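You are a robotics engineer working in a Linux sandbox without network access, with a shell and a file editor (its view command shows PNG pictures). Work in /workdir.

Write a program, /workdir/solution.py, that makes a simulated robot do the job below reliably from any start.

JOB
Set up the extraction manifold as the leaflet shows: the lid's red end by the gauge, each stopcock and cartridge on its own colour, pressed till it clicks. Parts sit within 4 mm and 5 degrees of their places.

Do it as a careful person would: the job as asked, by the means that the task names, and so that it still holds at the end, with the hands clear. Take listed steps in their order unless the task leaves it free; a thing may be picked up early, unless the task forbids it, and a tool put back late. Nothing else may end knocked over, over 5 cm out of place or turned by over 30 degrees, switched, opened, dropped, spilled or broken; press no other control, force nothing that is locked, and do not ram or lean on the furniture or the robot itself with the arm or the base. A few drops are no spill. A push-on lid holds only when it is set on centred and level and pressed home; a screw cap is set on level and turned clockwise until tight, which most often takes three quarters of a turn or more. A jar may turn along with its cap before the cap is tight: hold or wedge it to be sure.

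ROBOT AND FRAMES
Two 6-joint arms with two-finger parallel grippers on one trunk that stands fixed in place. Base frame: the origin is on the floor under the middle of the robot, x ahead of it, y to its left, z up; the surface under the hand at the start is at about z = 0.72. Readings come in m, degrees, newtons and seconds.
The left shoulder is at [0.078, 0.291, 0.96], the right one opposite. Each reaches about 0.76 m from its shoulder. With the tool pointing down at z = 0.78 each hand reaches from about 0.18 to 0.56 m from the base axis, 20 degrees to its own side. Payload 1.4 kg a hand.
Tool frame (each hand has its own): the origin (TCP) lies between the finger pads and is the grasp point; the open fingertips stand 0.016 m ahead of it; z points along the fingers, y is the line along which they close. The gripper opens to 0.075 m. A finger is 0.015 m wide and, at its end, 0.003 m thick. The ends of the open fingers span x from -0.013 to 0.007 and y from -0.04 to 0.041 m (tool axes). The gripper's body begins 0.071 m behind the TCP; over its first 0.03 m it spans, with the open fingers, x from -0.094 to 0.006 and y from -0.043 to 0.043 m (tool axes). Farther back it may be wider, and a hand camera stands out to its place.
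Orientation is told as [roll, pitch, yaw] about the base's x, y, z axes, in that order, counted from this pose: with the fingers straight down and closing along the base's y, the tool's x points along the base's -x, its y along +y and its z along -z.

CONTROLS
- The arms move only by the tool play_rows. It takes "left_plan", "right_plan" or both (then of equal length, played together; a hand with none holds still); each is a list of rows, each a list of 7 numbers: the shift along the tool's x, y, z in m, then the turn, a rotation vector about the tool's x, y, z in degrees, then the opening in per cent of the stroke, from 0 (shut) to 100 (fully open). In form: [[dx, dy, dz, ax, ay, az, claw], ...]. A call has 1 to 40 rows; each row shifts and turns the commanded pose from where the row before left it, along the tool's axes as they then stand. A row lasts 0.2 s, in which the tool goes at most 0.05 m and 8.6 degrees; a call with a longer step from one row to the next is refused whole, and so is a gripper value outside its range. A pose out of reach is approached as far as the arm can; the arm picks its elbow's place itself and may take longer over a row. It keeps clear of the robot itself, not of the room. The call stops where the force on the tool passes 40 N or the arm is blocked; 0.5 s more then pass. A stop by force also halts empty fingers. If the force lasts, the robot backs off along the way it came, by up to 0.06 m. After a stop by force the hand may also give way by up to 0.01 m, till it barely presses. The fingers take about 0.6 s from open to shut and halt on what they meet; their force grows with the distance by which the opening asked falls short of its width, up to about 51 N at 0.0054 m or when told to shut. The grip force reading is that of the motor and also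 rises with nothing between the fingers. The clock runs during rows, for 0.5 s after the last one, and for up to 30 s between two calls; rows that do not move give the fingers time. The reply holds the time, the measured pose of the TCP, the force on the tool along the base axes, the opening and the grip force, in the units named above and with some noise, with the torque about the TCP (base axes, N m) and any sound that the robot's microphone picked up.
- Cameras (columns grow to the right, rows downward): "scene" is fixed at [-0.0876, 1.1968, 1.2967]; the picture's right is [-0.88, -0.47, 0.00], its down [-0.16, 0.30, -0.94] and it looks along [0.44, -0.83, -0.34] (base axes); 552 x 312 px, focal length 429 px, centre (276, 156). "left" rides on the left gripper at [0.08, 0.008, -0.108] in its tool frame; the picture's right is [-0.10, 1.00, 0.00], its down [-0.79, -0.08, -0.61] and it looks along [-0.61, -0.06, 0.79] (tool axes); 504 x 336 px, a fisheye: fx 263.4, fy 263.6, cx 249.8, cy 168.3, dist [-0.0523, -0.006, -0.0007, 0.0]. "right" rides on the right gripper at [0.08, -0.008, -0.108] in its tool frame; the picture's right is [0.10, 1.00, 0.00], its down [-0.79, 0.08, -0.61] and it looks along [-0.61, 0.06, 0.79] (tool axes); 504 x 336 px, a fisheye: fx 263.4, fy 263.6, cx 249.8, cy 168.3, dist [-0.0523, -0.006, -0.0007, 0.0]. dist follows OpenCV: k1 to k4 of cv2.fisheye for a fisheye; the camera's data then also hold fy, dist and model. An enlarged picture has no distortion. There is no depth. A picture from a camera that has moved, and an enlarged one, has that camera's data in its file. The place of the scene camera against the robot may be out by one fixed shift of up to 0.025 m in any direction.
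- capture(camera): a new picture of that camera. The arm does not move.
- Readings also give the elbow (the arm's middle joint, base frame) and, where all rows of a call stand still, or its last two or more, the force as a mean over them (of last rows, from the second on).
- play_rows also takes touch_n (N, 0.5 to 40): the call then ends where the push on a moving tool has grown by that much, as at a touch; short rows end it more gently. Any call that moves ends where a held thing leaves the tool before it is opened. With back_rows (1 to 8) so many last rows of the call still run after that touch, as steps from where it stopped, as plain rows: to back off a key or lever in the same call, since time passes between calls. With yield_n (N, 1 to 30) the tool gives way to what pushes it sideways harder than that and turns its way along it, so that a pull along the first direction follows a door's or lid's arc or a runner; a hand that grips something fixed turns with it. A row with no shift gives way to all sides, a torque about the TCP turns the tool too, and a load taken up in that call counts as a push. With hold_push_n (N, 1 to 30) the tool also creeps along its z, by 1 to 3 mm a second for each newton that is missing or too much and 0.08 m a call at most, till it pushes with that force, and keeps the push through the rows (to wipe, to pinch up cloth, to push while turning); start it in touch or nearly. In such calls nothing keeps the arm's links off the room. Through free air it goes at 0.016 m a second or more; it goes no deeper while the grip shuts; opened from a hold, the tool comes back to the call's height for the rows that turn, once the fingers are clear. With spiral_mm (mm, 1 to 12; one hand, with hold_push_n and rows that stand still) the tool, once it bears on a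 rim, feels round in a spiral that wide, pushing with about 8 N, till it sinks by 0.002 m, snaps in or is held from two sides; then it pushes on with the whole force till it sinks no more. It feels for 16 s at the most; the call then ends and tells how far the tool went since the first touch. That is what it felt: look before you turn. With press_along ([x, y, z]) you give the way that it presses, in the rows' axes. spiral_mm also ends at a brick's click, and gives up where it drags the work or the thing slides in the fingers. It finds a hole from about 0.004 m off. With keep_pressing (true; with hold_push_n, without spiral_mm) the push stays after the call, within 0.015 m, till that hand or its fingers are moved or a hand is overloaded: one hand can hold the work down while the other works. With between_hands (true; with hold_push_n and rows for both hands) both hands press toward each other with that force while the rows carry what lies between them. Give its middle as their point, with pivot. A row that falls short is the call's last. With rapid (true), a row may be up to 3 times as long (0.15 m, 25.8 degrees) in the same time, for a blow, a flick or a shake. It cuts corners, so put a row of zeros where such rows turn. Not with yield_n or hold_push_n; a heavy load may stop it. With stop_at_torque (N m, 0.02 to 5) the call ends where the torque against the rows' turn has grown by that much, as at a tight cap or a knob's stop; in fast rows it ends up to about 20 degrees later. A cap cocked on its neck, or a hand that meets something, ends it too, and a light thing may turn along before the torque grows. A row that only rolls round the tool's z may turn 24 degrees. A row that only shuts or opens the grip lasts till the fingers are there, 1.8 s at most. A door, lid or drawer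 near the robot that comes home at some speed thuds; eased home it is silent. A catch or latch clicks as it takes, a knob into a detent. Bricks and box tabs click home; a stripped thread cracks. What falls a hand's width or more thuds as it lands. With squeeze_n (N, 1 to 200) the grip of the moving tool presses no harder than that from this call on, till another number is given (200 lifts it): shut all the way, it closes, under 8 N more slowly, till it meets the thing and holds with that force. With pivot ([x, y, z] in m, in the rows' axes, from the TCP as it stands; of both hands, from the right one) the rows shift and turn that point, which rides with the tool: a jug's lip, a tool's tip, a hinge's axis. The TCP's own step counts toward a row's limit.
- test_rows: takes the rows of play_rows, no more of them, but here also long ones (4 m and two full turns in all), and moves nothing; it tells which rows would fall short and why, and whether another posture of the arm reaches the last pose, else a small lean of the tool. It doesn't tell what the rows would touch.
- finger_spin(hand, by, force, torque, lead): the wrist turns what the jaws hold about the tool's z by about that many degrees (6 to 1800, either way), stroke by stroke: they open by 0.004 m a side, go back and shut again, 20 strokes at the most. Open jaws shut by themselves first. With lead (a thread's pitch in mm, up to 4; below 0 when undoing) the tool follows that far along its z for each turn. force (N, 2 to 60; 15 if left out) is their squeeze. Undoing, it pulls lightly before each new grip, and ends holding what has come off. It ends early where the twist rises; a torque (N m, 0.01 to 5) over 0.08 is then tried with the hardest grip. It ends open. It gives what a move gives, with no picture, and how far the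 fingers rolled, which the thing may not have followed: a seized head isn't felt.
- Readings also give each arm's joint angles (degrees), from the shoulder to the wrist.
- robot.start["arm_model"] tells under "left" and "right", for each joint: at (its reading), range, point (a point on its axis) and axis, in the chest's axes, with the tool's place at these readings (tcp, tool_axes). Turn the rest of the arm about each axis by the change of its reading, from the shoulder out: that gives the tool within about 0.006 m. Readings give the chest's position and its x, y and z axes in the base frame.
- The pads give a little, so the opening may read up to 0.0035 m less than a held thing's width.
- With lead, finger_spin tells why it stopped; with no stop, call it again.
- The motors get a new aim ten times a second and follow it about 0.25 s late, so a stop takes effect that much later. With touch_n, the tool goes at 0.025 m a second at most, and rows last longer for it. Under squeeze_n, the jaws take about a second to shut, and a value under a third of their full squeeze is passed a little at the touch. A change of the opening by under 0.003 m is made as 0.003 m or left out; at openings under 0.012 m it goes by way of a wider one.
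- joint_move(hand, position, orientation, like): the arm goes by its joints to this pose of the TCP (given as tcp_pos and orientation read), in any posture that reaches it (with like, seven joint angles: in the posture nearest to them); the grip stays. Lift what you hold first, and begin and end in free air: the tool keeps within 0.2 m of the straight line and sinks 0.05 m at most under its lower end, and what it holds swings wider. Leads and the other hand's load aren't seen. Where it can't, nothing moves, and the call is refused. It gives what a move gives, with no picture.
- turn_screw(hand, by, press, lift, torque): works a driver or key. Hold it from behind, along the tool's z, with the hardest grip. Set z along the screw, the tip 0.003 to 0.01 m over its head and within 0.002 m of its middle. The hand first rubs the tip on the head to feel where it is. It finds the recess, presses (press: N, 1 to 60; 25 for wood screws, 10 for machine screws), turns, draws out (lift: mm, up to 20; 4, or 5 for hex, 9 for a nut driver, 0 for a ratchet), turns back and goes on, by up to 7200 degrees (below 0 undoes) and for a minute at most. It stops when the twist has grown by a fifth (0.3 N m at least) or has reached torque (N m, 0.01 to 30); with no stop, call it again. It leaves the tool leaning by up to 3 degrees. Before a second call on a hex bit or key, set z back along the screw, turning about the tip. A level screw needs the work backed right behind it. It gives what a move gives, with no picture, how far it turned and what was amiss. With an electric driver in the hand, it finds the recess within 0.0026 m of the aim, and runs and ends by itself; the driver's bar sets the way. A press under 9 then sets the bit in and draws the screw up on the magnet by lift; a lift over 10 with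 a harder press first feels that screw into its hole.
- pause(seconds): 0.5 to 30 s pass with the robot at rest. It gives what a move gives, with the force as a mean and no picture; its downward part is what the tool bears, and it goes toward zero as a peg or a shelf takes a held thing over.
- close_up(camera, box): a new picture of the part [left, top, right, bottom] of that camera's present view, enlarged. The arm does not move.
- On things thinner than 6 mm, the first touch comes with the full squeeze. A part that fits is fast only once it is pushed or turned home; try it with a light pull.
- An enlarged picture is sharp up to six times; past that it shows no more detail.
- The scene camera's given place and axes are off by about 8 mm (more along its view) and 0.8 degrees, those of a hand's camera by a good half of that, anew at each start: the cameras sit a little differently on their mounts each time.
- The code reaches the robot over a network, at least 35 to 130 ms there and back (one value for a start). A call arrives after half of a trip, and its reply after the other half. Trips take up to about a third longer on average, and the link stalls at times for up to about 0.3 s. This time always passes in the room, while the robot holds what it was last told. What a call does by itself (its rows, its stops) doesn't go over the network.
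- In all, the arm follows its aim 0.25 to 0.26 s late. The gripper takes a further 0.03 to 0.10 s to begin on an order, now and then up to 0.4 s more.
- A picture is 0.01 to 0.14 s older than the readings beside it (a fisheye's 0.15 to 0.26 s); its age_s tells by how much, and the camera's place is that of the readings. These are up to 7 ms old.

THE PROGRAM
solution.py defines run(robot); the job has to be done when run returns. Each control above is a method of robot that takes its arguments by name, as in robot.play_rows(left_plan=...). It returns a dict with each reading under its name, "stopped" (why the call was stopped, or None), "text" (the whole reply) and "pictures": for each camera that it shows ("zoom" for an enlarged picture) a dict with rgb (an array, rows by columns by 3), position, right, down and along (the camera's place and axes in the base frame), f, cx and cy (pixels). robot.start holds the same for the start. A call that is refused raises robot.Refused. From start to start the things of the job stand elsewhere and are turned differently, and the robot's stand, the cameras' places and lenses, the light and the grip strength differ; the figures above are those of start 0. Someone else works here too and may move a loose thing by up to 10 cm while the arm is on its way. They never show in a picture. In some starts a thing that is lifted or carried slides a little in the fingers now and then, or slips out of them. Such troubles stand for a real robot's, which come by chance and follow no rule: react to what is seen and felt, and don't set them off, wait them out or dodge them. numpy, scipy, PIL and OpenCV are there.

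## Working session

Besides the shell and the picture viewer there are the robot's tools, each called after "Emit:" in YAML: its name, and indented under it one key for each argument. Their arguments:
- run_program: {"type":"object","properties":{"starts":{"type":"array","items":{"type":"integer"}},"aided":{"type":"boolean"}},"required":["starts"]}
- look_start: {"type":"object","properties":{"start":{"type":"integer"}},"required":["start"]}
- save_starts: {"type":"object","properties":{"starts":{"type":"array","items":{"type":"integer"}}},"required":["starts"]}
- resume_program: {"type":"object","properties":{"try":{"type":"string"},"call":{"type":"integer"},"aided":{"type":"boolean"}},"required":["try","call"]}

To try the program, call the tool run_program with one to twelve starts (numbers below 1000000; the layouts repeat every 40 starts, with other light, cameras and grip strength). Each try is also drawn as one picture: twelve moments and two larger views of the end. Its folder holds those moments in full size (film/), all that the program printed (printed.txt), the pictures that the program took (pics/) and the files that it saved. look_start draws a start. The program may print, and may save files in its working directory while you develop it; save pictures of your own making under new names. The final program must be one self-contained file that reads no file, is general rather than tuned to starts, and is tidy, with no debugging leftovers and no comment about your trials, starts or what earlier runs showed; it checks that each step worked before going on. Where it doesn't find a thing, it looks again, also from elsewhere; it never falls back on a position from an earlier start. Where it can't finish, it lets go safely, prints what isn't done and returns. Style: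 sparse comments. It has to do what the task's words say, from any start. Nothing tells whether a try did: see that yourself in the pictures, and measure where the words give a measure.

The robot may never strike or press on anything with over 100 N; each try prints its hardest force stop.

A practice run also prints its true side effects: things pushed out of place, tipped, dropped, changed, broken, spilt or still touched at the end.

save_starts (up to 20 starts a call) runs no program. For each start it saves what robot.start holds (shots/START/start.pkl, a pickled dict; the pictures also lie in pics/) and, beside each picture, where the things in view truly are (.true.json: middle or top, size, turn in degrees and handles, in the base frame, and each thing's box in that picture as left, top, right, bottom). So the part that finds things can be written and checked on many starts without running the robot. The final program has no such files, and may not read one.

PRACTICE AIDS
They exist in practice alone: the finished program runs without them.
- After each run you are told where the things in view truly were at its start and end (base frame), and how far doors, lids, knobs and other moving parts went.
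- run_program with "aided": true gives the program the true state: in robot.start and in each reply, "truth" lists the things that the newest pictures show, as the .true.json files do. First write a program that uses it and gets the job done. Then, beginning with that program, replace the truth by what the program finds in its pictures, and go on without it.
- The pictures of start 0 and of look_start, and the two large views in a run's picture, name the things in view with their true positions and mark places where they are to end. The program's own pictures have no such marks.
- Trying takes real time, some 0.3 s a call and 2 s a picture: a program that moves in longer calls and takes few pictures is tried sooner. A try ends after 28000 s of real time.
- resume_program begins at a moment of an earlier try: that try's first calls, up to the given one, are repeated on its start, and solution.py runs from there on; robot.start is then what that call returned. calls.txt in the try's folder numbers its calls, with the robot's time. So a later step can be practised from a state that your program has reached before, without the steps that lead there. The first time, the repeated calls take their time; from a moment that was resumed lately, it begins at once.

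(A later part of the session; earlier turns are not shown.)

```bash
cd /workdir && sed -n 180,270p src/20_arm.py; cat src/36_models.py src/35_shapes.py
```

```text
        before = self.motor
        stopped = self.send(self.aims_for([*path, path[-1]]))
        if free and not stopped:
            self.learn(before)
        return stopped

    def joint_path(self, goal, start, pace):
        T = fk(self.side, np.linspace(start, goal, 9))
        steps = inv(T[:-1]) @ T[1:]
        need = max(norm(steps[:, :3, 3]).max() / 0.04, max(norm(rotvec(s[:3, :3])) for s in steps) / (7 * DEG))
        return list(np.linspace(start, goal, int(8 * need / pace) + 2)[1:])

    def glide(self, goal, step=0.01, free=True):
        """Moves the tool along a straight line."""
        start = self.tool
        twist = twist_of(goal @ inv(start), start[:3, 3])
        count = int(max(norm(twist[:3]) / step, norm(twist[3:]) / (4 * DEG))) + 1
        poses = motion(np.linspace(0, 1, count + 1)[1:, None] * twist, start[:3, 3]) @ start
        return self.follow(self.ik(poses)[0], free)

    def rise(self, height, step=0.008, free=False):
        return self.glide(shifted(self.tool, height * EZ), step, free)

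    def swung(self, q, point, height):
        """The posture in which the shoulder alone has brought a point of the tool to this height."""
        q = q.copy()
        for _ in range(3):
            q[1] += (height - apply(self.fk(q), point)[2]) / self.jacobian(q, point)[2, 1]
        return q

    def above(self, goal, point, height):
        return self.swung(self.ik(goal)[0], point, apply(goal, point)[2] + height)

    def dip(self, point, height):
        """Moves the shoulder alone, so that the tool keeps to a known arc however the joint sticks."""
        count = int(abs(apply(self.tool, point)[2] - height) / 0.005) + 1
        return self.follow(np.linspace(self.q, self.swung(self.q, point, height), count + 1)[1:], False)

    def settle(self, point, height):
        for _ in range(2):
            if abs(apply(self.tool, point)[2] - height) > 0.0012:
                self.nudge(self.swung(self.q, point, height) - self.q)

    def take_aim(self, goal, point, within, turn_within, tries=5):
        """Nudges as few joints as will do, till a dip would bring a point of the tool to its place in the goal.

        Returns how far the point has been moved."""
        start = apply(self.tool, point)
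        scale = np.r_[within, within, 0.006, np.ones(3) * turn_within]
        for tried in range(tries + 1):
            q = self.swung(self.q, point, apply(goal, point)[2])
            T, J = self.fk(q), self.jacobian(q, point)
            miss = twist_of(goal @ inv(T), apply(T, point)) / scale
            effect = (J - np.outer(J[:, 1] * (1, 1, 0, 1, 1, 1), J[2] / J[2, 1])) / scale[:, None]
            least, change = miss @ miss, np.zeros(6)
            if norm((miss * scale)[:3]) > 0.04 or norm((miss * scale)[3:]) > 25 * DEG:
                raise Failed("the hand is far from its aim")
            if tried == tries or norm(miss[:2]) < 1 and norm(miss[3:]) < 1.5:
                break
            for joints in NUDGES:
                step = np.zeros(6)
                step[joints] = np.linalg.lstsq(effect[:, joints], miss, rcond=None)[0]
                scatter = np.where(step * self.way > 0, *SCATTER) * (step != 0) * norm(effect.T)
                cost = norm(effect @ step - miss) ** 2 + scatter @ scatter * (0.3 if tried < 2 else 1)
                if cost < least and abs(step).max() < 12 * DEG:
                    least, change = cost, step
            if not change.any():
                break
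            note_nudge(self, miss * scale, change)
            self.nudge(change)
        note("aimed", tried, 1000 * (miss * scale)[:2], (miss * scale)[3:] / DEG)
        return norm(apply(self.tool, point) - start)

    def nudge(self, change):
        way = np.where(change == 0, self.way, np.sign(change))
        spare = np.where(way == self.way, np.clip(self.stray * way, -0.1 * DEG, 0.5 * DEG), 0) * way
        aim = np.where(change == 0, self.aim, self.command(self.q + change, way) + spare)
        self.way = way
        self.send([aim] * 2)

    def press(self, goal, push, at, rows=3):
        """Makes for a pose, with a push at a point of the tool that grows over the rows."""
        q = self.ik(goal)[0]
        self.way = np.where(abs(q - self.q) > 0.1 * DEG, np.sign(q - self.q), self.way)
        aim = self.command(q, self.way) + push @ self.jacobian(q, at)[:3] / STIFFNESS
        return self.send([*np.linspace(self.aim, aim, rows + 1)[1:], aim])


def play(plans):
    """Plays the rows of one or both arms; tells why they were stopped, if they were."""
    one, length = next(iter(plans)), max(len(rows) for rows in plans.values())
def row(pitch):
    return (np.arange(6) - 2.5) * pitch


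def rack(height, hole):
    return Shape(box(GREY, 236, 44, 0, height), *(disc(DARK, hole, height, x) for x in row(40)))


def luer(paint):
    return tube(paint, 1.3, 0, 1.9, 2.35), tube(paint, 2.35, 1.9, 9)


# A part's z runs up from its tip. The gauge is at the tank's -x end, and so is the lid's red spot.
GAUGE = np.array([-97, -65, 39.5])
FITTINGS = stub(DARK, 18.8, 14, 1, GAUGE), stub(BRASS, 4.5, 20, 0, (-132, 0, 49))
SHAPES = {
    "tank": Shape(box(GLASS, 242.5, 99.5, 3, 115.5), *FITTINGS, stub(WHITE, 17.4, 0.4, 1, GAUGE - 7.2 * EY),
                  *(tube(DARK, 7.8, 0, 3, x=x, y=y) for x in (-104.5, 104.5) for y in (-35, 35))),
    "carrier": Shape(box(WHITE, 228, 84, 0, 4), box(WHITE, 220, 32, 4, 12.5), box(WHITE, 220, 32, 55, 67),
                     *(box(WHITE, 7, 32, 12.5, 55, x) for x in (-106.5, 106.5)),
                     *(disc(UNKNOWN, 8.45, z, x) for x in row(35) for z in (12.5, 67))),
    "lid": Shape(box(WHITE, 232, 88, 0, 8.8), box(WHITE, 243.5, 99.6, 8.8, 15), box(WHITE, 216, 28, 15, 32),
                 *(disc(paint, radius, 32, x, layer) for colour, x in enumerate(row(35))
                   for paint, radius, layer in ((colour, 11, 1), (WHITE, 3.9, 2), (DARK, 2.3, 3)))),
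    "vial rack": rack(32, 8.8), "stopcock rack": rack(18, 2.7), "cartridge rack": rack(32, 7.7),
    "vial": Shape(tube(GLOSS, 7.8, 0, 74), tube(WHITE, 7.8, 74, 82), tube(AMBER, 7.8, 82, 92),
                  disc(UNKNOWN, 7.82, 92), disc(DARK, 6.7, 92, layer=2)),
    "stopcock": Shape(*luer(OWN), tube(OWN, 6.47, 9, 41), disc(OWN, 3.7, 41),
                      stub(WHITE, 4, 5.5, 1, (0, -6.75, 20)), box(WHITE, 3.3, 2.4, 13.2, 26.7, y=-10.7)),
    "cartridge": Shape(*luer(WHITE), tube(WHITE, 4, 9, 12, 7.5), tube(WHITE, 7.5, 12, 35), tube(OWN, 7.5, 35, 63),
                       tube(WHITE, 7.5, 63, 71), tube(WHITE, 10.5, 71, 73), disc(UNKNOWN, 5.9, 73)),
}
HULLS = {kind: shape.solids[~shape.solids.mark] for kind, shape in SHAPES.items()} | {
    "tank": Solids.join([*FITTINGS, *(box(GLASS, 244, 5, 0, 118, y=y) for y in (-47.5, 47.5)),
                         *(box(GLASS, 5, 100, 0, 118, x) for x in (-119.5, 119.5))]),
    "vial": tube(AMBER, 8, 0, 92),
    "stopcock": Solids.join([tube(OWN, 2.4, 0, 9), tube(OWN, 6.5, 9, 41), box(WHITE, 4, 6, 13, 27, y=-9)]),
    "cartridge": Solids.join([tube(WHITE, 2.4, 0, 9), tube(WHITE, 7.5, 10, 71), tube(WHITE, 10.5, 71, 73)]),
}
EXTENT = {kind: np.array(size) / 1000 for kind, size in {
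    "tank": (244, 100, 118), "carrier": (228, 84, 67), "lid": (244, 100, 32),
    "vial rack": (236, 44, 32), "stopcock rack": (236, 44, 18), "cartridge rack": (236, 44, 32),
    "vial": (16, 16, 92), "stopcock": (13, 13, 41), "cartridge": (15, 15, 73)}.items()}
# The height of a part's tip in its rack.
SEAT = {"vial": 0.007, "stopcock": 0.009, "cartridge": 0.007}
SUNK = {kind: EXTENT[kind + " rack"][2] - seat for kind, seat in SEAT.items()}
# Of a part on its side: the middle of its colour, that point's height, and the slope of its axis.
LYING = {"vial": (0.04, 0.008, 0), "stopcock": (0.025, 0.0065, 0), "cartridge": (0.049, 0.0094, 2.9 * DEG)}
# ------------------------------------------------------------------- shapes

COLOURS = ["red", "orange", "yellow", "green", "blue", "purple"]
WHITE, GREY, DARK, AMBER, GLASS, BRASS, GLOSS, OWN = range(6, 14)
UNKNOWN = -1

# Each paint's hue and its width, least and most saturation, least and most brightness.
PAINTS = np.array([
    (1.5, 9, 0.3, 9, 0.3, 9), (21.5, 9, 0.33, 9, 0.45, 9), (47, 11, 0.3, 9, 0.4, 9),
    (135, 18, 0.29, 9, 0.2, 9), (224, 18, 0.25, 9, 0.2, 9), (270.5, 18, 0.2, 9, 0.2, 9),
    (0, 999, -9, 0.2, 0.55, 9), (0, 999, -9, 0.16, 0.25, 1.3), (0, 999, -9, 9, -9, 0.8),
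    (0, 999, -9, 9, -9, 0.8), (145, 45, 0.06, 0.32, 0.3, 1.5), (55, 25, 0.25, 9, 0.3, 9),
    (0, 999, -9, 9, -9, 9), (0, 999, -9, 9, -9, 9)], np.float32)


def hsv_of(rgb):
    return cv2.cvtColor(np.asarray(rgb, np.float32).reshape(-1, 1, 3), cv2.COLOR_RGB2HSV).reshape(rgb.shape)


def likeness(paint, hsv):
    """From 0 to 1: how well these colours suit the paint."""
    hue, width, least, most, dimmest, brightest = np.moveaxis(PAINTS[paint], -1, 0)
    h, s, v = np.moveaxis(hsv, -1, 0)
    margin = np.minimum((width - abs((h - hue + 180) % 360 - 180)) / (0.6 * width), (most - s) / 0.08)
    margin = np.minimum(margin, (s - least) / (0.4 * abs(least)))
    return np.clip(0.5 + np.minimum(margin, np.minimum(v - dimmest, brightest - v) / 0.16), 0, 1)


@dataclass
class Solids:
    """Boxes (size: half lengths) and round solids (size: lower radius, upper radius, half height)."""
    pose: np.ndarray
    size: np.ndarray
    round: np.ndarray
    paint: np.ndarray
    mark: np.ndarray

    @staticmethod
    def join(groups):
        return Solids(*(np.concatenate(column) for column in zip(*(astuple(g) for g in groups))))

    def __getitem__(self, which):
        return Solids(*(column[which] for column in astuple(self)))

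    def __len__(self):
        return len(self.size)

    def bounds(self):
        wide = np.where(self.round, self.size[:, :2].max(1), norm(self.size[:, :2]))
        return self.pose[:, :3, 3], np.hypot(wide, self.size[:, 2])

    def points(self, k, U):
        """Points on solids k, from coordinates that run from -1 to 1."""
        size = self.size[k]
        radius = (size[:, 0] + size[:, 1] + (size[:, 1] - size[:, 0]) * U[:, 2]) / 2
        size[:, :2] = np.where(self.round[k, None], radius[:, None], size[:, :2])
        return np.einsum("nij,nj->ni", self.pose[k, :3, :3], U * size) + self.pose[k, :3, 3]

    def cast(self, eye, rays):
        """For each ray the depth of its first hit, the solid (-1 for none) and the face."""
        centres, radii = self.bounds()
        near = norm(centres - eye) ** 2 - np.maximum(rays @ (centres - eye).T, 0) ** 2 < radii ** 2
        n, k = np.nonzero(near)
        o = np.einsum("kij,ki->kj", self.pose[:, :3, :3], eye - centres)[k]
        d = np.einsum("nij,ni->nj", self.pose[k, :3, :3], rays[n]) + 1e-12
        size, rounded = self.size[k], self.round[k]
        half = np.where(rounded[:, None], size + (1, 1, 0), size)
        enter, leave = (-np.sign(d) * half - o) / d, ((np.sign(d) * half - o) / d).min(1)
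        face, t = enter.argmax(1), enter.max(1)
        taper = (size[:, 1] - size[:, 0]) / (2 * size[:, 2])
        r, dr = size[:, :2].mean(1) + taper * o[:, 2], taper * d[:, 2]
        a = (d[:, :2] ** 2).sum(1) - dr * dr
        b, c = (o[:, :2] * d[:, :2]).sum(1) - r * dr, (o[:, :2] ** 2).sum(1) - r * r
        side = rounded & ((a * t + 2 * b) * t + c > 0)
        wall = (-b - np.sqrt(np.maximum(b * b - a * c, 0))) / (a + 1e-15)
        hit = ~side | ((b * b > a * c) & (wall >= t))
        t, face = np.where(side, wall, t), np.where(side, 0, face)
        order = np.flatnonzero(hit & (t < leave) & (t > 0))
        order = order[np.argsort(-t[order])]
        depth, solid, faces = np.full(len(rays), np.inf), np.full(len(rays), -1), np.zeros(len(rays), int)
        depth[n[order]], solid[n[order]], faces[n[order]] = t[order], k[order], face[order]
        return depth, solid, faces


def astuple(solids):
    return solids.pose, solids.size, solids.round, solids.paint, solids.mark


def solid(paint, place, size, rounded, mark=False):
    return Solids(place[None], np.array([size]) / 1000, np.array([rounded]), np.array([paint]), np.array([mark]))


def box(paint, length, width, low, high, x=0, y=0):
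    """Like all the solids' measures, these are in millimetres."""
    return solid(paint, pose(None, np.array([x, y, (low + high) / 2]) / 1000), (length / 2, width / 2, (high - low) / 2), False)


def tube(paint, radius, low, high, top_radius=None, x=0, y=0, mark=False):
    place = pose(None, np.array([x, y, (low + high) / 2]) / 1000)
    return solid(paint, place, (radius, top_radius or radius, (high - low) / 2), True, mark)


def disc(paint, radius, height, x=0, layer=1):
    """A hole or a printed spot."""
    return tube(paint, radius, height - 0.02, height + 0.02 * layer, x=x, mark=True)


def stub(paint, radius, length, axis, centre):
    """A round solid that lies along x (0) or y (1)."""
    return solid(paint, pose(turn(1 - axis, math.pi / 2), np.array(centre) / 1000), (radius, radius, length / 2), True)


class Shape:
    """Solids, with points along their edges half a millimetre apart."""

    def __init__(self, *groups):
        self.solids = solids = Solids.join(groups)
        curves = []
        for k, size in enumerate(solids.size):
            if not solids.round[k]:
                for axis, a, b in product(range(3), (-1, 1), (-1, 1)):
                    curves.append((k, 2 * size[axis], lambda t, n=axis, a=a, b=b: np.roll([1.9 * t - 0.95, a + 0 * t, b + 0 * t], n, 0)))
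                continue
            for end in (1,) if solids.mark[k] else (-1, 1):
                ring = 2 * math.pi * size[(end + 1) // 2]
                curves.append((k, ring, lambda t, z=end: [np.cos(2 * math.pi * t), np.sin(2 * math.pi * t), z + 0 * t]))
            for side in () if solids.mark[k] else (-1, 1):
                curves.append((k, 2 * size[2], lambda t, s=side: [0 * t, 2 * s + 0 * t, 1.8 * t - 0.9]))
        parts = []
        for k, length, curve in curves:
            count = int(length / 0.0005) + 1
            t = (np.arange(count) + 0.5) / count
            parts.append((np.full(count, k), np.transpose(curve(t)), np.transpose(curve(t + 1 / count))))
        self.k, self.here, self.next = (np.concatenate(column) for column in zip(*parts))
        self.lot = (np.arange(len(self.k)) * 0.618034) % 1

    def edges(self, eye):
        """Edge points and their successors, with the flanks of round solids as seen from the eye."""
        solids = self.solids
        e = np.einsum("kij,ki->kj", solids.pose[:, :3, :3], eye - solids.pose[:, :3, 3])
        taper = (solids.size[:, 1] - solids.size[:, 0]) / (2 * solids.size[:, 2])
        spread = np.arccos(np.clip((solids.size[:, :2].mean(1) + taper * e[:, 2]) / (norm(e[:, :2]) + 1e-9), -1, 1))
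        flank = abs(self.here[:, 1]) > 1.5
        angle = np.arctan2(e[:, 1], e[:, 0])[self.k[flank]] + self.here[flank, 1] / 2 * spread[self.k[flank]]
        here, onward = self.here.copy(), self.next.copy()
        here[flank, :2] = onward[flank, :2] = np.stack([np.cos(angle), np.sin(angle)], 1)
        return here, onward
```

```bash
cd /workdir && cat src/72_eyes.py src/70_bench.py
```

```text
# ---------------------------------------------------------------- moving the arms, and looking again

GOOD = {"tank": 0.25, "carrier": 0.45, "lid": 0.45, "vial": 0.35, "stopcock": 0.4, "cartridge": 0.4,
        "vial rack": 0.3, "stopcock rack": 0.3, "cartridge rack": 0.3}
LOOKOUTS = np.array([(x, y, TABLE) for x in (0.35, 0.57) for y in (-0.46, -0.22, 0.02, 0.26, 0.5)])
RETREATS = PARKED + np.outer((75, 50, 25, 0), (DEG, 0, 0, 0, 0, 0))


class Barred(Failed):
    """No way was found for the arm, and it has not moved."""


class Missing(Failed):
    def __init__(self, thing):
        super().__init__(f"the {thing} is not where it was")
        thing.lost = True


def resting(thing):
    """How well the pose of a thing at rest is known, as seen from a hand."""
    spin = 0.3 if thing.kind == "stopcock" else 0.01
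    if thing.kind not in LYING:
        return spread_matrix((0.004, 0.004, 0.003), (0.007, 0.007, 0.02))
    if thing.upright:
        return spread_matrix((0.004, 0.004, 0.003), (0.025, 0.025, spin))
    return spread_matrix((0.003, 0.006, 0.006), (0.2, 0.015, spin), frame_along(thing.axis, EZ))


def in_hand(arm):
    """A held thing lies midway between the pads, and may have slid or swung along them."""
    prior = spread_matrix((0.003, 0.0006, 0.003), (0.02, 0.08, 0.02), arm.tool[:3, :3])
    if arm.held.kind == "stopcock":
        spin = np.outer(*[np.r_[0, 0, 0, arm.held.axis]] * 2)
        prior = (np.eye(6) - spin) @ prior @ (np.eye(6) - spin) + spin / 0.2 ** 2
    lever = np.eye(6)
    lever[:3, 3:] = -skew(apply(arm.tool, PADS) - arm.held.centre)
    return lever.T @ prior @ lever


def trusted(found):
    return found.quality > GOOD[found.thing.kind]


class Eyes(Bench):
    def go(self, arm, goal, gap=None):
        around = self.space(arm.held, arm=arm), max(arm.gap, gap or 0), load_of(arm)
        for stops in [arm.q, goal], *([arm.q, hub, goal] for hub in RETREATS):
            legs = [clear_path(arm, a, b, *around) for a, b in zip(stops, stops[1:])]
            if all(legs):
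                break
        else:
            raise Barred("no free way for the arm")
        path = [arm.q]
        for q in sum(legs, []):
            if span(path[-1], q) > 0:
                path += arm.joint_path(q, path[-1], 0.8 if arm.weight else 1.1) + [q]
        note("travel", arm.side, len(path), goal / DEG)
        aims, before = arm.aims_for(path[1:] + [goal]), arm.motor
        rows = arm.rows(aims[:len(aims) // 2])
        if gap and not arm.held:
            arm.set_gap(gap)
        if play({arm: rows + arm.rows(aims[len(aims) // 2:])}):
            raise Failed("the arm was stopped on its way")
        arm.learn(before)
        note("arrived", (arm.q - goal) / DEG)

    def travel(self, arm, goal, gap=None):
        """Takes the arm through free air to these joint angles; the other arm makes way."""
        other = arm.other
        sweep = arm_spheres(arm, np.linspace(arm.q, goal, 12), max(arm.gap, gap or 0), load_of(arm))
        clear = (q for q in [other.q, *RETREATS] if Space(arm_solids(other, q)).clearance(*sweep, 0.04).min() > 0.028)
        aside = next(clear, PARKED)
        if span(other.q, aside) > 0.03:
            self.go(other, aside)
        self.go(arm, goal, gap)

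    def withdraw(self, arm):
        """Lifts the hand straight up till it is clear of everything."""
        heights = np.arange(0, 0.15, 0.01)
        q, slack = reachable(arm, shifted(arm.tool, heights[:, None] * EZ))
        spheres = arm_spheres(arm, q, arm.gap, load_of(arm))
        tight = (self.space(arm.held).clearance(*spheres) < 0.008) | (headroom(*spheres) < 0.04)
        if tight[0]:
            arm.rise(heights[tight & (slack > -3 * DEG)].max(initial=0) + 0.01)

    def watch(self, arms, point, worth):
        """Takes one of these hands to the worthiest place from which its camera sees the point."""
        choices = []
        for arm in arms:
            other, camera = arm.other, arm.tool @ arm.mount
            q, eyes = vantages(arm, point)
            if unit(apply(inv(camera), point)) @ (0, -0.3, 0.95) > 0.95:
                q, eyes = np.r_[q, [arm.q]], np.r_[eyes, [camera[:3, 3]]]
            score = worth(eyes - point) - 0.3 * span(q, arm.q) + 0.15 * (span(q, arm.q) == 0)
            centres, radii = arm_spheres(other, other.q[None], other.gap)
            score -= self.space(other.held).solids.cast(point, unit(eyes - point))[0] < norm(eyes - point)
            order = np.argsort(-score)
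            order = order[in_sight(eyes[order], point, centres[0], radii + 0.003)][:300]
            if len(order):
                spheres = arm_spheres(arm, q[order], arm.gap if arm.held else STROKE, load_of(arm))
                room = self.space(arm.held, arm=arm).clearance(*spheres, 0.04)
                choices += [(score[k], arm, q[k]) for k in order[(room > 0.03) & (headroom(*spheres) > 0.12)][:48:8]]
        for score, arm, q in sorted(choices, key=lambda choice: -choice[0]):
            note("watch", arm.side, score)
            with suppress(Barred):
                if span(q, arm.q) > 0:
                    (self.go if arm.other.held else self.travel)(arm, q, STROKE)
                return arm
        return None

    # -- measuring

    def forget_corrections(self):
        for arm in self.arms:
            arm.correct(-arm.bias)

    def adopt(self, thing, place, arms):
        """Takes over a measured pose. A small shift is put down to the arms; returns their correction."""
        shift = replace(thing, pose=place).centre - thing.centre
        excess = shift * (1, 1, 0) * max(1 - 0.004 / (norm(shift[:2]) + 1e-9), 0)
        self.relocate(thing, shifted(place, -shift))
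        self.relocate(thing.root, shifted(thing.root.pose, excess))
        for arm in arms:
            arm.correct(excess - shift)
        return pose(None, excess - shift)

    def spot(self, arm, thing, earlier=()):
        """Checks a resting thing's pose from where the hand is."""
        views = [*earlier, self.zoom(arm, thing.corners, 0.015)]
        found = pinpoint([thing], resting(thing), views, self.others(thing))
        note_fit("spot", [thing], [found], self.others(thing))
        if not trusted(found):
            raise Missing(thing)
        return views[-1].moved(self.adopt(thing, found.thing.pose, [arm]))

    def check_hold(self, arm):
        thing = arm.held
        found = locate([thing], in_hand(arm), [self.zoom(arm, thing.corners, 0.01)], self.others(thing))
        note_fit("hold", [thing], [found], self.others(thing))
        if trusted(found):
            arm.hold(thing, found.thing.pose)

    def sight(self, arm, helper, thing, station):
        """Measures a thing and its station's host in the same pictures, and returns the thing's pose if it was seen."""
        host, points = station.host, np.r_[thing.corners, [station.mouth]]
        groups = [[thing], [host.host, host] if host.kind == "stopcock" else [host]]
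        host, others = groups[1][0], self.others(*groups[0], *groups[1])
        priors = [in_hand(arm) if arm.held else resting(thing), resting(host)]
        views = [self.zoom(a, points, 0.015) for a in (helper, arm) if a]
        taken = views[0].pose

        def place(k, seen_in):
            found = (locate if arm.held else pinpoint)(groups[k], priors[k], seen_in, others + groups[1 - k])
            return [t.moved(found.thing.pose @ inv(groups[k][0].pose)) for t in groups[k]] if trusted(found) else groups[k]

        # The glass shows least; otherwise the host ties the two cameras together.
        anchor = int(host.kind != "tank")
        groups[anchor] = place(anchor, views[-1:])
        if helper:
            seen = locate(groups[anchor], spread_matrix(0.004, 0.01), views[:1], others + groups[1 - anchor])
            views[0] = views[0].moved(inv(seen.change))
        groups[1 - anchor] = place(1 - anchor, views)
        fits = fit_all(groups, priors + [LOOSE, FIXED][-len(views):], views, others, 0.002)
        note_fit("sight", [thing, host], fits, others, groups[1][1:])
        if fits[1].quality < 0.7 * GOOD[host.kind] and (anchor or sum(map(len, fits[1].scores)) > 60):
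            raise Missing(host)
        if trusted(fits[0]) and arm.held:
            if station.free_turn and thing.kind in LYING:
                station.local = station.local @ flat(0, 0, 0, spin_between(thing.pose, fits[0].thing.pose))
            arm.hold(thing, fits[0].thing.pose)
        if helper:
            helper.correct(apply(fits[0].views[0].pose @ inv(taken), station.mouth) - station.mouth)
        correction = self.adopt(host, fits[1].thing.pose, [a for a in (helper, arm) if a]) if trusted(fits[1]) else np.eye(4)
        return correction @ fits[0].thing.pose if trusted(fits[0]) else None

    # -- searching

    def search(self, thing, holes=()):
        """Looks for a lost thing: where it last was, then all over the bench. A stack is told by its top."""
        stack = self.stack(thing)
        for t in stack:
            t.lost = False
        thing = max((t for t in stack if t.kind in SIGNS), key=lambda t: t.centre[2], default=thing)
        thing.lost, last = True, thing.centre * (1, 1, 0) + TABLE * EZ
        arms = [arm for arm in self.arms if not arm.weight]
        for point in [last, *sorted(LOOKOUTS, key=lambda p: norm(p - last))]:
            views = []
            for angle in np.array([0, 120, 240]) * DEG:
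                aside = heading(angle + math.atan2(point[1], point[0]))
                arm = self.watch(arms, point + 0.05 * aside + 0.05 * EZ, lambda way: -6 * norm(way - 0.1 * aside - 0.26 * EZ))
                if arm:
                    views.append(self.picture(arm))
            found = views and self.recognise(thing, holes, views, point)
            note_search(thing, found, views, self.others(thing))
            if found and found.quality > GOOD[thing.kind] + 0.05:
                moved = thing.root if thing.kind in SIGNS and thing.depth and thing.host and found.thing.host else thing
                self.relocate(moved, found.thing.pose @ inv(thing.pose) @ moved.pose)
                thing.host, thing.depth, thing.lost = found.thing.host, found.thing.depth, False
                self.count_vials()
                self.fence()
                return
        raise Stuck(f"the {thing} is nowhere to be seen")

    def recognise(self, thing, holes, views, point):
        def overhead(floor=TABLE):
            half = 0.25 if thing.kind in SIGNS or thing.host else 0.18
            return Overhead(views, (point[:2] - half, point[:2] + half), floor)

        def big(one, floor=TABLE):
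            found = find_big(one.kind, overhead(floor), [t for t in self.others(*self.stack(one.root)) if t.kind in SIGNS])
            if found and one.kind not in ("lid", "tank") and found.thing.pose[:3, 0] @ one.pose[:3, 0] < 0:
                found.thing.pose = found.thing.pose @ flat(0, 0, 0, math.pi)
            if found and floor > TABLE:
                found.thing.host, found.thing.depth = one.host, one.depth
            return found

        others, fits = self.others(*self.stack(thing)), []
        if thing.kind in SIGNS:
            fits += [big(thing, floor) for floor in [TABLE] + [thing.at()[2]] * bool(thing.host)]
        else:
            rack = thing.host and "rack" in thing.host.kind and big(thing.host)
            if rack and trusted(rack):
                self.relocate(thing.host, rack.thing.pose)
            lid = self.the("lid")
            for floor in [TABLE] + [lid.at(0.015)[2]] * bool(lid and norm((lid.centre - point)[:2]) < 0.2):
                fits += find_lying([thing.kind], thing.colour, overhead(floor), others)
        for hole in (h for h in holes if norm((h.mouth - point)[:2]) < 0.2):
            guess = Thing(thing.kind, hole.seat, thing.colour, hole.host, hole.depth + hole.drop)
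            fits.append(pinpoint([guess], resting(guess), views, others))
        return best([f for f in fits if f and all(norm(t.centre - f.thing.centre) > 0.01 for t in others)])
# ---------------------------------------------------------------- what the robot knows of the bench

SURVEY = np.array([
    (57, 48, 48, 80, 122, 31), (50, 20, 100, 45, 115, -10), (57, -10, 141, 19, 134, -69), (45, 25, 96, 60, 130, -107),
    (23, 18, 92, 54, 99, -104), (5, 0, 100, 72, 88, -15), (-29, -25, 145, 39, 60, 106), (-28, 6, 116, 37, 61, 108),
    (-41, 19, 99, 55, 55, 70), (-50, 0, 105, 68, 70, 0)]) * DEG
PARKED = np.array([-50, -22, 112, 75, 90, 0]) * DEG
PARTS = ("stopcock", "cartridge")


class Bench:
    def __init__(self, robot):
        self.robot = robot
        self.arms = [Arm(robot, side) for side in SIDES]
        self.arms[0].other, self.arms[1].other = self.arms[::-1]
        self.things, self.posts, self.marks = [], [], np.zeros((0, 3))

    def the(self, kind, colour=UNKNOWN):
        return next((t for t in self.things if t.kind == kind and t.colour == colour), None)

    def others(self, *these):
        return [t for t in self.things if t not in these and not t.lost]

    def space(self, *without, arm=None):
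        """All that is in the way but these things; given an arm, the other arm too."""
        other = arm_solids(arm.other, arm.other.q) if arm else []
        return Space([BODY] + [t.hull for t in self.others(*without)] + self.posts + other)

    def stack(self, thing):
        """The thing and all that rests on it."""
        return [thing] + [u for t in self.things if t.host is thing for u in self.stack(t)]

    def relocate(self, thing, place):
        change = place @ inv(thing.pose)
        for t in self.stack(thing):
            t.pose = change @ t.pose

    # -- pictures

    def view(self, picture, arm):
        other = arm.other
        centres, radii = arm_spheres(other, other.q[None], other.gap)
        return View(picture, arm, (centres[0], radii + 0.001))

    def picture(self, arm):
        return self.view(self.robot.capture(camera=arm.side)["pictures"][arm.side], arm)

    def zoom(self, arm, points, margin):
        """An enlarged picture of these points and a margin round them."""
        local = apply(inv(arm.tool @ arm.mount), points)
        pixels = arm.lens.project(local)
        low, high = pixels.min(0), pixels.max(0)
        size = max((high - low).max() + 2 * margin * arm.lens.f[0] / norm(local).mean(), 84)
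        if size > 260:
            return self.picture(arm)
        corner = np.clip((low + high - size) / 2, 0, arm.lens.size - size - 1)
        box = [int(v) for v in (*corner, *(corner + size))]
        return self.view(self.robot.close_up(camera=arm.side, box=box)["pictures"]["zoom"], arm)

    # -- the first look round

    def survey(self):
        views = [View(self.robot.start["pictures"][arm.side], arm) for arm in self.arms]
        for arm in self.arms:
            arm.anchor()
        for goals in zip(SURVEY, SURVEY[::-1]):
            before = [arm.motor for arm in self.arms]
            play({arm: arm.rows(arm.aims_for(arm.joint_path(q, arm.q, 1) + [q] * 2)) for arm, q in zip(self.arms, goals)})
            for arm, motor in zip(self.arms, before):
                arm.learn(motor)
                views.append(self.picture(arm))
        self.interpret(views)

    def interpret(self, views):
        marks = calibrate(self.arms, views)
        for arm in self.arms:
            arm.cast = bench_cast([v for v in views if v.arm is arm])
        overhead = Overhead(views, BENCH)
        for kind in SIGNS:
            found = find_big(kind, overhead, self.things)
            if found and found.quality > 0.3:
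                self.things.append(found.thing)
        for colour in range(6):
            fits = find_lying(PARTS, colour, overhead, self.things)
            for kind in PARTS:
                if self.the(kind + " rack"):
                    fits += find_standing(kind, colour, overhead, self.the(kind + " rack"), self.things)
                found = best([f for f in fits if f.thing.kind == kind and f.thing.centre[0] < 0.7])
                if found and found.quality > 0.35:
                    self.things.append(found.thing)
        self.level(views, marks)
        self.count_vials()
        self.marks = marks[(marks > (0.24, -0.9, TABLE + 0.012)).all(1) & (marks < (0.95, 0.9, 1.05)).all(1)]
        self.fence()

    def count_vials(self):
        rack = self.the("vial rack")
        if rack and not rack.lost and not self.the("vial"):
            self.things += [Thing("vial", rack.pose @ flat(x, 0, SEAT["vial"], 0), UNKNOWN, rack, SUNK["vial"]) for x in row(0.04)]

    def fence(self):
        """Landmarks that belong to none of the job's things are kept away from."""
        self.posts = []
        self.marks = self.marks[self.space().clearance(self.marks[:, None], np.zeros(1), 0.03) > 0.025]
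        self.posts = posts_under(self.marks)

    def level(self, views, marks):
        """Turns the robot's frame so that what rests on the bench rests at its height."""
        feet = [t.at() for t in self.things if t.kind in SIGNS]
        for part in (t for t in self.things if t.axis[2] < 0.5):
            loose = spread_matrix((0.005, 0.01, 0.01), (0.3, 0.01, 0.6), frame_along(part.axis, EZ))
            part.pose = fit([part], loose, best_views(part, views, 8), self.others(part), 0.003).thing.pose
            feet += [part.at(LYING[part.kind][0]) - LYING[part.kind][1] * EZ] * 2
        middle = np.array([0.45, 0, TABLE])
        feet = np.array(feet).reshape(-1, 3) - middle
        X = np.c_[feet[:, :2], np.ones(len(feet))]
        by_x, by_y, height = np.linalg.solve(X.T @ X + np.diag([0.01, 0.01, 0.1]), X.T @ feet[:, 2])
        change = shifted(turned(np.eye(4), (-by_y, by_x, 0), middle), -height * EZ)
        marks[:] = apply(change, marks)
        for arm in self.arms:
            arm.base = change @ arm.base
        for thing in self.things:
            thing.pose = rested(replace(thing, pose=change @ thing.pose))


def rested(thing):
    """The nearest pose in which the thing rests on the bench or stands in its rack."""
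    if thing.kind in LYING and thing.axis[2] < 0.7:
        x, y, _ = thing.at(LYING[thing.kind][0])
        roll = yaw_of(frame_along(thing.axis, EZ).T @ thing.pose[:3, :3])
        return laid(thing.kind, thing.colour, x, y, math.atan2(thing.axis[1], thing.axis[0]), roll, TABLE).pose
    return flat(*thing.centre[:2], TABLE + SEAT.get(thing.kind, 0), yaw_of(thing.pose))
```

```bash
cd /workdir; cat lg.sh; grep -vE "SAYS|travel|arrived|watch" runs/015_start0/log.txt | cut -c1-150 | sed -n 1,75p
```

```text
#!/bin/bash
# lg.sh RUN START FROM TO [grep -v pattern]
awk -v a=$3 -v b=$4 '{t=substr($1,2,length($1)-2)+0; if(t>=a&&t<=b) print}' /workdir/runs/$1_start$2/log.txt | grep -v "so far\|${5:-nudge\|arrived}" | sed 's/  */ /g; s/\[ /[/g; s/ \]/]/g' | cut -c1-${W:-170}
[0] anchored left True [-0.08  0.12 -0.07 -0.2   0.27 -0.24]
[0] anchored right True [-0.05 -0.21  0.24 -0.24 -0.23  0.02]
[0] == yellow cartridge 2 7
[0] leg left 2.037 tilt -42 [-5.55  4.26 54.51] w0.015 to yellow stopcock [0.5  0.14 0.89]
[404] fit1 spot yellow cartridge q0.97 [-1.65 -2.15 -0.7 ] [ 0.56 -0.49  0.  ]
[406] fit2 spot yellow cartridge q0.93 1.00/231 0.90/265 [ 0.91  0.76 -0.25] [ 0.57 -0.44  0.02]
[406]   nudge [ 0.65 -1.19] [-0.01 -0.79 -0.05] by [ 0.09  0.    0.   -0.51  0.29  0.  ]
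[407] aimed 1 [-0.38 -0.04] [ 0.34 -0.41 -0.05]
[409]   nudge [ 0.5 -2.5] [-0.11 -0.76 -0.12] by [ 0.17  0.    0.   -0.72  0.14  0.  ]
[410]   nudge [-1.55  0.56] [ 0.86 -0.02 -0.07] by [0.18 0.   0.   0.5  0.32 0.  ]
[412] aimed 2 [-0.85  0.49] [0.74 0.12 0.01]
[415] shut 0.0134 [ 0.   -0.   -1.14] 0.1573
[417] fit3 hold yellow cartridge q0.78 [-0.6  -0.62  0.7 ] [-0.44  0.4   0.03]
[417] seat 0.6335 yellow stopcock -172.5 0
[425] fit4 sight yellow cartridge q0.61 0.71/47 0.60/178 [-0.04 -0.09  0.27] [ 0.1   0.14 -0.22]
[425] fit4 sight lid q0.63 0.64/319 0.64/225 [-2.84 -2.91 -4.46] [0.31 0.47 0.73]
[425]   nudge [-3.06 -6.24] [-0.41 -0.13  0.96] by [0.87 0.   0.   0.17 0.   1.66]
[427]   nudge [-1.08 -0.87] [0.06 0.5  0.79] by [0.17 0.   0.   0.19 0.   0.5 ]
[428]   nudge [-1.09 -0.42] [0.23 0.74 0.54] by [ 0.    0.    0.    0.21 -0.37  0.  ]
[429]   nudge [-0.99 -0.35] [0.27 0.8  0.49] by [ 0.    0.    0.    0.2  -0.33 -0.16]
[430]   nudge [1.11 0.89] [ 0.36 -0.09  1.07] by [ 0.    0.    0.   -0.16  0.52  0.67]
[431] aimed 5 [-0.9   1.34] [0.26 0.42 0.96]
[431] fit5 sight yellow cartridge q0.67 0.74/54 0.67/179 [-0.11  0.06 -0.28] [0.04 0.28 0.13]
[431] fit5 sight lid q0.63 0.66/304 0.59/183 [-0.26 -1.12  0.1 ] [-0.13  0.05 -0.13]
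[431]   nudge [-0.88  0.29] [0.11 0.24 0.83] by [ 0.    0.    0.    0.22 -0.11  0.53]
[433]   nudge [-1.03  0.04] [0.23 0.71 0.34] by [ 0.    0.    0.    0.26 -0.23 -0.14]
[434] aimed 2 [-0.32  0.28] [0.21 0.22 0.68]
[435] dipped [ 0.64  0.64 -1.29]
[436] PECK cartridge stopcock 0 [ 1.21  2.33 -2.44]
[438] fit6 sight yellow cartridge q0.60 0.68/53 0.59/179 [-0.02  0.03  0.26] [ 0.09 -0.01 -0.38]
[438] fit6 sight lid q0.61 0.65/331 0.55/215 [1.63 3.   1.18] [ 0.24 -0.36  0.37]
[438] aimed 0 [-0.49  0.19] [-0.43  0.45  1.12]
[440] dipped [ 0.94  0.74 -2.24]
[441] PECK cartridge stopcock 1 [ 1.19  0.59 -3.47]
[443] fit7 sight yellow cartridge q0.63 0.78/60 0.60/180 [ 0.1  -0.06 -0.15] [-0.13 -0.1   0.07]
[443] fit7 sight lid q0.64 0.67/337 0.62/226 [ 1.37  0.52 -0.68] [-0.12 -0.02  0.03]
[443]   nudge [1.93 0.32] [-1.42  1.41  1.41] by [-0.85  0.   -1.72  1.03 -2.11 -0.12]
[445]   nudge [-1.15 -2.6 ] [-0.02  0.56  0.8 ] by [ 0.    0.   -0.99  0.92 -1.05  0.35]
[446] aimed 2 [-0.47  0.2 ] [ 0.78 -0.2   0.58]
[446] fit8 sight yellow cartridge q0.62 0.70/47 0.61/180 [ 0.2  -0.07 -0.05] [-0.14 -0.31  0.11]
[446] fit8 sight lid q0.64 0.67/303 0.61/204 [-0.52 -2.15 -0.01] [ 0.01  0.25 -0.37]
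[446]   nudge [-1.23 -1.68] [0.94 0.37 0.21] by [ 0.    0.   -0.7   0.78 -0.73 -0.3 ]
[447] aimed 1 [ 0.25 -0.51] [ 1.36 -0.4   0.53]
[449] dipped [ 1.24  0.58 -1.84]
[450] PECK cartridge stopcock 2 [ 1.07  0.69 -3.18]
[452] fit9 sight yellow cartridge q0.58 0.72/46 0.57/190 [-0.24 -0.04  0.26] [-0.22  0.58 -0.1 ]
[452] fit9 sight lid q0.64 0.66/330 0.61/183 [0.04 0.83 0.33] [0.   0.02 0.06]
[452]   nudge [-4.07  0.78] [ 0.98 -0.73  0.98] by [0.54 0.   0.   1.1  0.93 2.05]
[454]   nudge [-1.53 -0.97] [ 0.23 -0.23  0.11] by [0.29 0.   0.   0.3  0.24 0.59]
[455] aimed 2 [0.22 0.14] [ 0.15 -0.19  0.09]
[456] dipped [-2.34  0.89 -1.18]
[457] PECK cartridge stopcock 3 [-0.98  3.31 -1.57]
[459] fit10 sight yellow cartridge q0.61 0.73/53 0.59/192 [-0.07  0.04  0.21] [ 0.05  0.04 -0.26]
[459] fit10 sight lid q0.65 0.67/320 0.63/223 [ 0.43  0.81 -0.25] [ 0.14  0.   -0.25]
[459]   nudge [ 2.57 -0.78] [-1.42  0.91 -0.03] by [-0.5   0.    0.   -0.84 -1.2  -1.21]
[461]   nudge [ 0.05 -3.77] [-0.9   0.24  0.21] by [ 0.    0.    0.   -0.48 -1.14 -0.24]
[462] aimed 2 [-0.16  0.09] [0.44 0.01 0.57]
[462] fit11 sight yellow cartridge q0.54 0.65/47 0.52/193 [-0.06  0.03 -0.  ] [ 0.03  0.09 -0.32]
[462] fit11 sight lid q0.63 0.65/324 0.62/201 [-0.26 -0.93  0.41] [-0.02 -0.16  0.08]
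[462]   nudge [-0.45 -0.86] [ 0.42 -0.2   0.65] by [ 0.    0.    0.    0.   -0.32  0.27]
[464]   nudge [-1.72  0.74] [0.81 0.   0.82] by [ 0.    0.    0.    0.47 -0.12  0.51]
[465]   nudge [-1.14  0.89] [1.34 0.35 0.31] by [ 0.    0.    0.    0.4   0.   -0.29]
[466]   nudge [ 1.64 -0.6 ] [ 0.84 -0.79  0.76] by [ 0.    0.    0.   -0.46  0.25  0.36]
[467]   nudge [ 1.51 -0.4 ] [ 0.9  -0.71  0.71] by [ 0.    0.    0.   -0.41  0.28  0.3 ]
[468] aimed 5 [-1.92  0.93] [1.23 0.21 0.62]
[469] dipped [ 4.02  2.62 -1.25]
[470] PECK cartridge stopcock 4 [ 6.65  4.38 -8.68]
[472] fit12 sight yellow cartridge q0.52 0.65/53 0.50/197 [ 0.11  0.01 -0.41] [-0.12 -0.06  0.03]
[472] fit12 sight lid q0.66 0.66/318 0.68/204 [-0.78 -0.89 -0.98] [-0.32  0.38  0.01]
[472]   nudge [-9.69 -6.57] [-0.02  2.61  0.66] by [ 0.85  0.   -1.65  3.47 -1.73  1.09]
[474]   nudge [-1.7  -1.12] [-0.21  0.7   0.99] by [ 0.    0.   -0.78  1.   -0.76  0.67]
[475]   nudge [ 0.88 -0.29] [0.42 0.05 0.47] by [ 0.    0.    0.   -0.21  0.    0.  ]
[476] aimed 3 [0.66 0.41] [0.77 0.02 0.42]
[476] fit13 sight yellow cartridge q0.65 0.76/55 0.64/193 [-0.   -0.02  0.12] [ 0.01 -0.01 -0.02]
[476] fit13 sight lid q0.64 0.67/324 0.61/170 [0.44 0.54 0.85] [ 0.25 -0.29  0.1 ]
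```

```bash
cd /workdir && grep -hE "PECK|dipped" runs/015_start0/log.txt | paste - - | sed 's/  */ /g' | cut -c1-150; for s in 0 2 3 7 10; do echo "-- $s"; grep -hE "PECK stopcock|press " runs/013_start$s/log.txt | sed 's/  */ /g' | cut -c1-110 | head -24; done
```

```text
[435] dipped [ 0.64 0.64 -1.29]	[436] PECK cartridge stopcock 0 [ 1.21 2.33 -2.44]
[440] dipped [ 0.94 0.74 -2.24]	[441] PECK cartridge stopcock 1 [ 1.19 0.59 -3.47]
[449] dipped [ 1.24 0.58 -1.84]	[450] PECK cartridge stopcock 2 [ 1.07 0.69 -3.18]
[456] dipped [-2.34 0.89 -1.18]	[457] PECK cartridge stopcock 3 [-0.98 3.31 -1.57]
[469] dipped [ 4.02 2.62 -1.25]	[470] PECK cartridge stopcock 4 [ 6.65 4.38 -8.68]
[480] dipped [-0.2 -0.61 -2.37]	[482] PECK cartridge stopcock 5 [ 0.4 1.04 -3.73]
[489] dipped [-0.98 3.29 -0.67]	[490] PECK cartridge stopcock 6 [ 1.07 4.89 -0.92]
[498] dipped [ 2. -1.77 -0.51]	[499] PECK cartridge stopcock 7 [ 3.25 0.65 -0.91]
[510] dipped [ 4.19 3.36 -1.76]	[512] PECK cartridge stopcock 8 [ 5.91 5.37 -1.51]
[523] dipped [-3.59 -2.1 -1.28]	[524] PECK cartridge stopcock 9 [-2.16 0.64 -1.64]
[537] dipped [ 1.21 4.28 -0.33]	[538] PECK cartridge stopcock 10 [ 3.13 5.86 -0.68]
[553] dipped [ 1.56 -5.29 -0.41]	[554] PECK cartridge stopcock 11 [ 3.13 -3.58 -0.38]
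[572] dipped [ 0.66 -0.25 -1.21]	[573] PECK cartridge stopcock 0 [ 1.42 1.88 -2.54]
[578] dipped [ 0.32 -0.41 -1.23]	[579] PECK cartridge stopcock 1 [ 0.1 0.1 -2.96]
[585] dipped [ 2.57 0.29 -0.91]	[586] PECK cartridge stopcock 2 [ 4.43 1.54 -1.16]
[598] dipped [-2.4 0.94 -0.61]	[600] PECK cartridge stopcock 3 [-1.11 3.96 -1.29]
[606] dipped [ 1.36 2.34 -0.73]	[607] PECK cartridge stopcock 4 [ 3.55 4.3 -0.88]
[614] dipped [-0.11 -0.21 -1.96]	[616] PECK cartridge stopcock 5 [ 0.4 1.37 -3.71]
[629] dipped [ 0.58 1.48 -1.89]	[630] PECK cartridge stopcock 6 [ 1.48 2.5 -3.09]
[635] dipped [ 1.91 -2.33 -0.53]	[636] PECK cartridge stopcock 7 [ 3.2 -1.71 -0.82]
[644] dipped [ 4.58 3.54 -0.4 ]	[645] PECK cartridge stopcock 8 [ 4.19 6.41 -9.13]
[653] dipped [-3.28 -1.84 -0.39]	[654] PECK cartridge stopcock 9 [-2.18 0.56 -0.91]
[666] dipped [-0.28 5.31 -0.82]	[668] PECK cartridge stopcock 10 [ 1.37 7.4 -1.12]
[679] dipped [-0.26 -4.19 -0.85]	[680] PECK cartridge stopcock 11 [ 1.08 -2.3 -1.1 ]
[727] dipped [ 0.31 -0.23 -1.24]	[729] PECK cartridge stopcock 0 [ 0.74 0.03 -2.63]
[736] dipped [ 0.25 0.1 -1.45]	[738] PECK cartridge stopcock 1 [ 0.3 0.14 -2.93]
[742] dipped [ 2.35 -0.13 -0.76]	[744] PECK cartridge stopcock 2 [ 1.15 0.17 -2.52]
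[751] dipped [-0.4 -0.14 -1.37]	[753] PECK cartridge stopcock 3 [-0.09 0.22 -3.36]
[759] dipped [ 1.26 2.99 -0.55]	[760] PECK cartridge stopcock 4 [ 2.89 4.78 -0.63]
[765] dipped [-2.1 -2.22 -0.65]	[767] PECK cartridge stopcock 5 [-1.14 -0.16 -0.66]
[771] dipped [-2.25 3.12 -1.16]	[772] PECK cartridge stopcock 6 [-0.7 5.34 -1.44]
[784] dipped [ 2.27 -1.98 -1.05]	[785] PECK cartridge stopcock 7 [ 4.79 -0.26 -0.91]
[794] dipped [6.44 1.15 0.11]	[795] PECK cartridge stopcock 8 [ 7.89 1.18 -6.41]
[806] dipped [-4.13 -2.58 -0.8 ]	[807] PECK cartridge stopcock 9 [-3.42 -0.94 -0.99]
[820] dipped [ 0.49 5.31 -0.65]	[821] PECK cartridge stopcock 10 [ 1.42 6.44 -0.89]
[828] dipped [-0.16 -5.7 -0.69]	[829] PECK cartridge stopcock 11 [ 0.55 -3.88 -0.74]
[846] dipped [ 0.26 -1. -0.18]	[847] PECK cartridge stopcock 0 [ 0.52 -0.35 -2.62]
[851] dipped [ 0.15 0.1 -0.58]	[852] PECK cartridge stopcock 1 [ 0.53 0.1 -2.88]
[858] dipped [ 2.39 0.53 -0.65]	[859] PECK cartridge stopcock 2 [ 2.93 0.98 -0.92]
[866] dipped [-2.89 0.35 -0.4 ]	[867] PECK cartridge stopcock 3 [-2.58 1.05 -0.47]
[877] dipped [ 1.52 2.19 -1.07]	[878] PECK cartridge stopcock 4 [ 2.9 3.2 -1.09]
[886] dipped [-0.77 -3.47 -0.45]	[887] PECK cartridge stopcock 5 [ 0.32 -2.98 -0.46]
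[898] dipped [-0.25 0.69 -0.39]	[899] PECK cartridge stopcock 6 [-0.12 0.32 -2.97]
-- 0
[307] PECK stopcock lid 0 [-0.37 -0.47 -7.8 ]
[308] press 7 [-2.21 0.3 -2.04]
[310] press 14 [-1.94 1.79 0.46]
[314] press 20 [-3.16 1.78 0.07]
[380] PECK stopcock lid 0 [-1.28 -1.88 -8.35]
[382] press 7 [-1.88 -1.16 -0.22]
[383] press 14 [-3.87 -1.2 -3.22]
[385] press 20 [-5.75 -1.35 -5.21]
-- 2
[352] PECK stopcock lid 0 [ 3.42 3.24 -0.12]
[366] PECK stopcock lid 1 [ 0.74 -0.02 -7.6 ]
[368] press 7 [-1.59 0.31 -1.82]
[370] press 14 [-0.89 1.2 -0.14]
-- 3
-- 7
[437] PECK stopcock stopcock rack 0 [-0.47 -0.28 -8.86]
[530] PECK stopcock stopcock rack 0 [ 8.71 -2.86 1.11]
[537] PECK stopcock stopcock rack 1 [ 3.91 -0.91 0.73]
[551] PECK stopcock stopcock rack 2 [ 6.63 -0.88 0.66]
[567] PECK stopcock stopcock rack 3 [ 4.63 -12.66 -1.12]
-- 10
[315] PECK stopcock lid 0 [ 0.08 1.13 -9.67]
[465] PECK stopcock lid 0 [ 2.41 -1.36 -7.32]
[467] press 7 [ 0.02 -1.26 -0.86]
[469] press 14 [ 1.6 -1.53 1.25]
[472] press 20 [ 1.04 -1.27 1.56]
[476] press 26 [ 0.98 -1.88 1.4 ]
[479] press 32 [ 1.44 -1.62 1.14]
```

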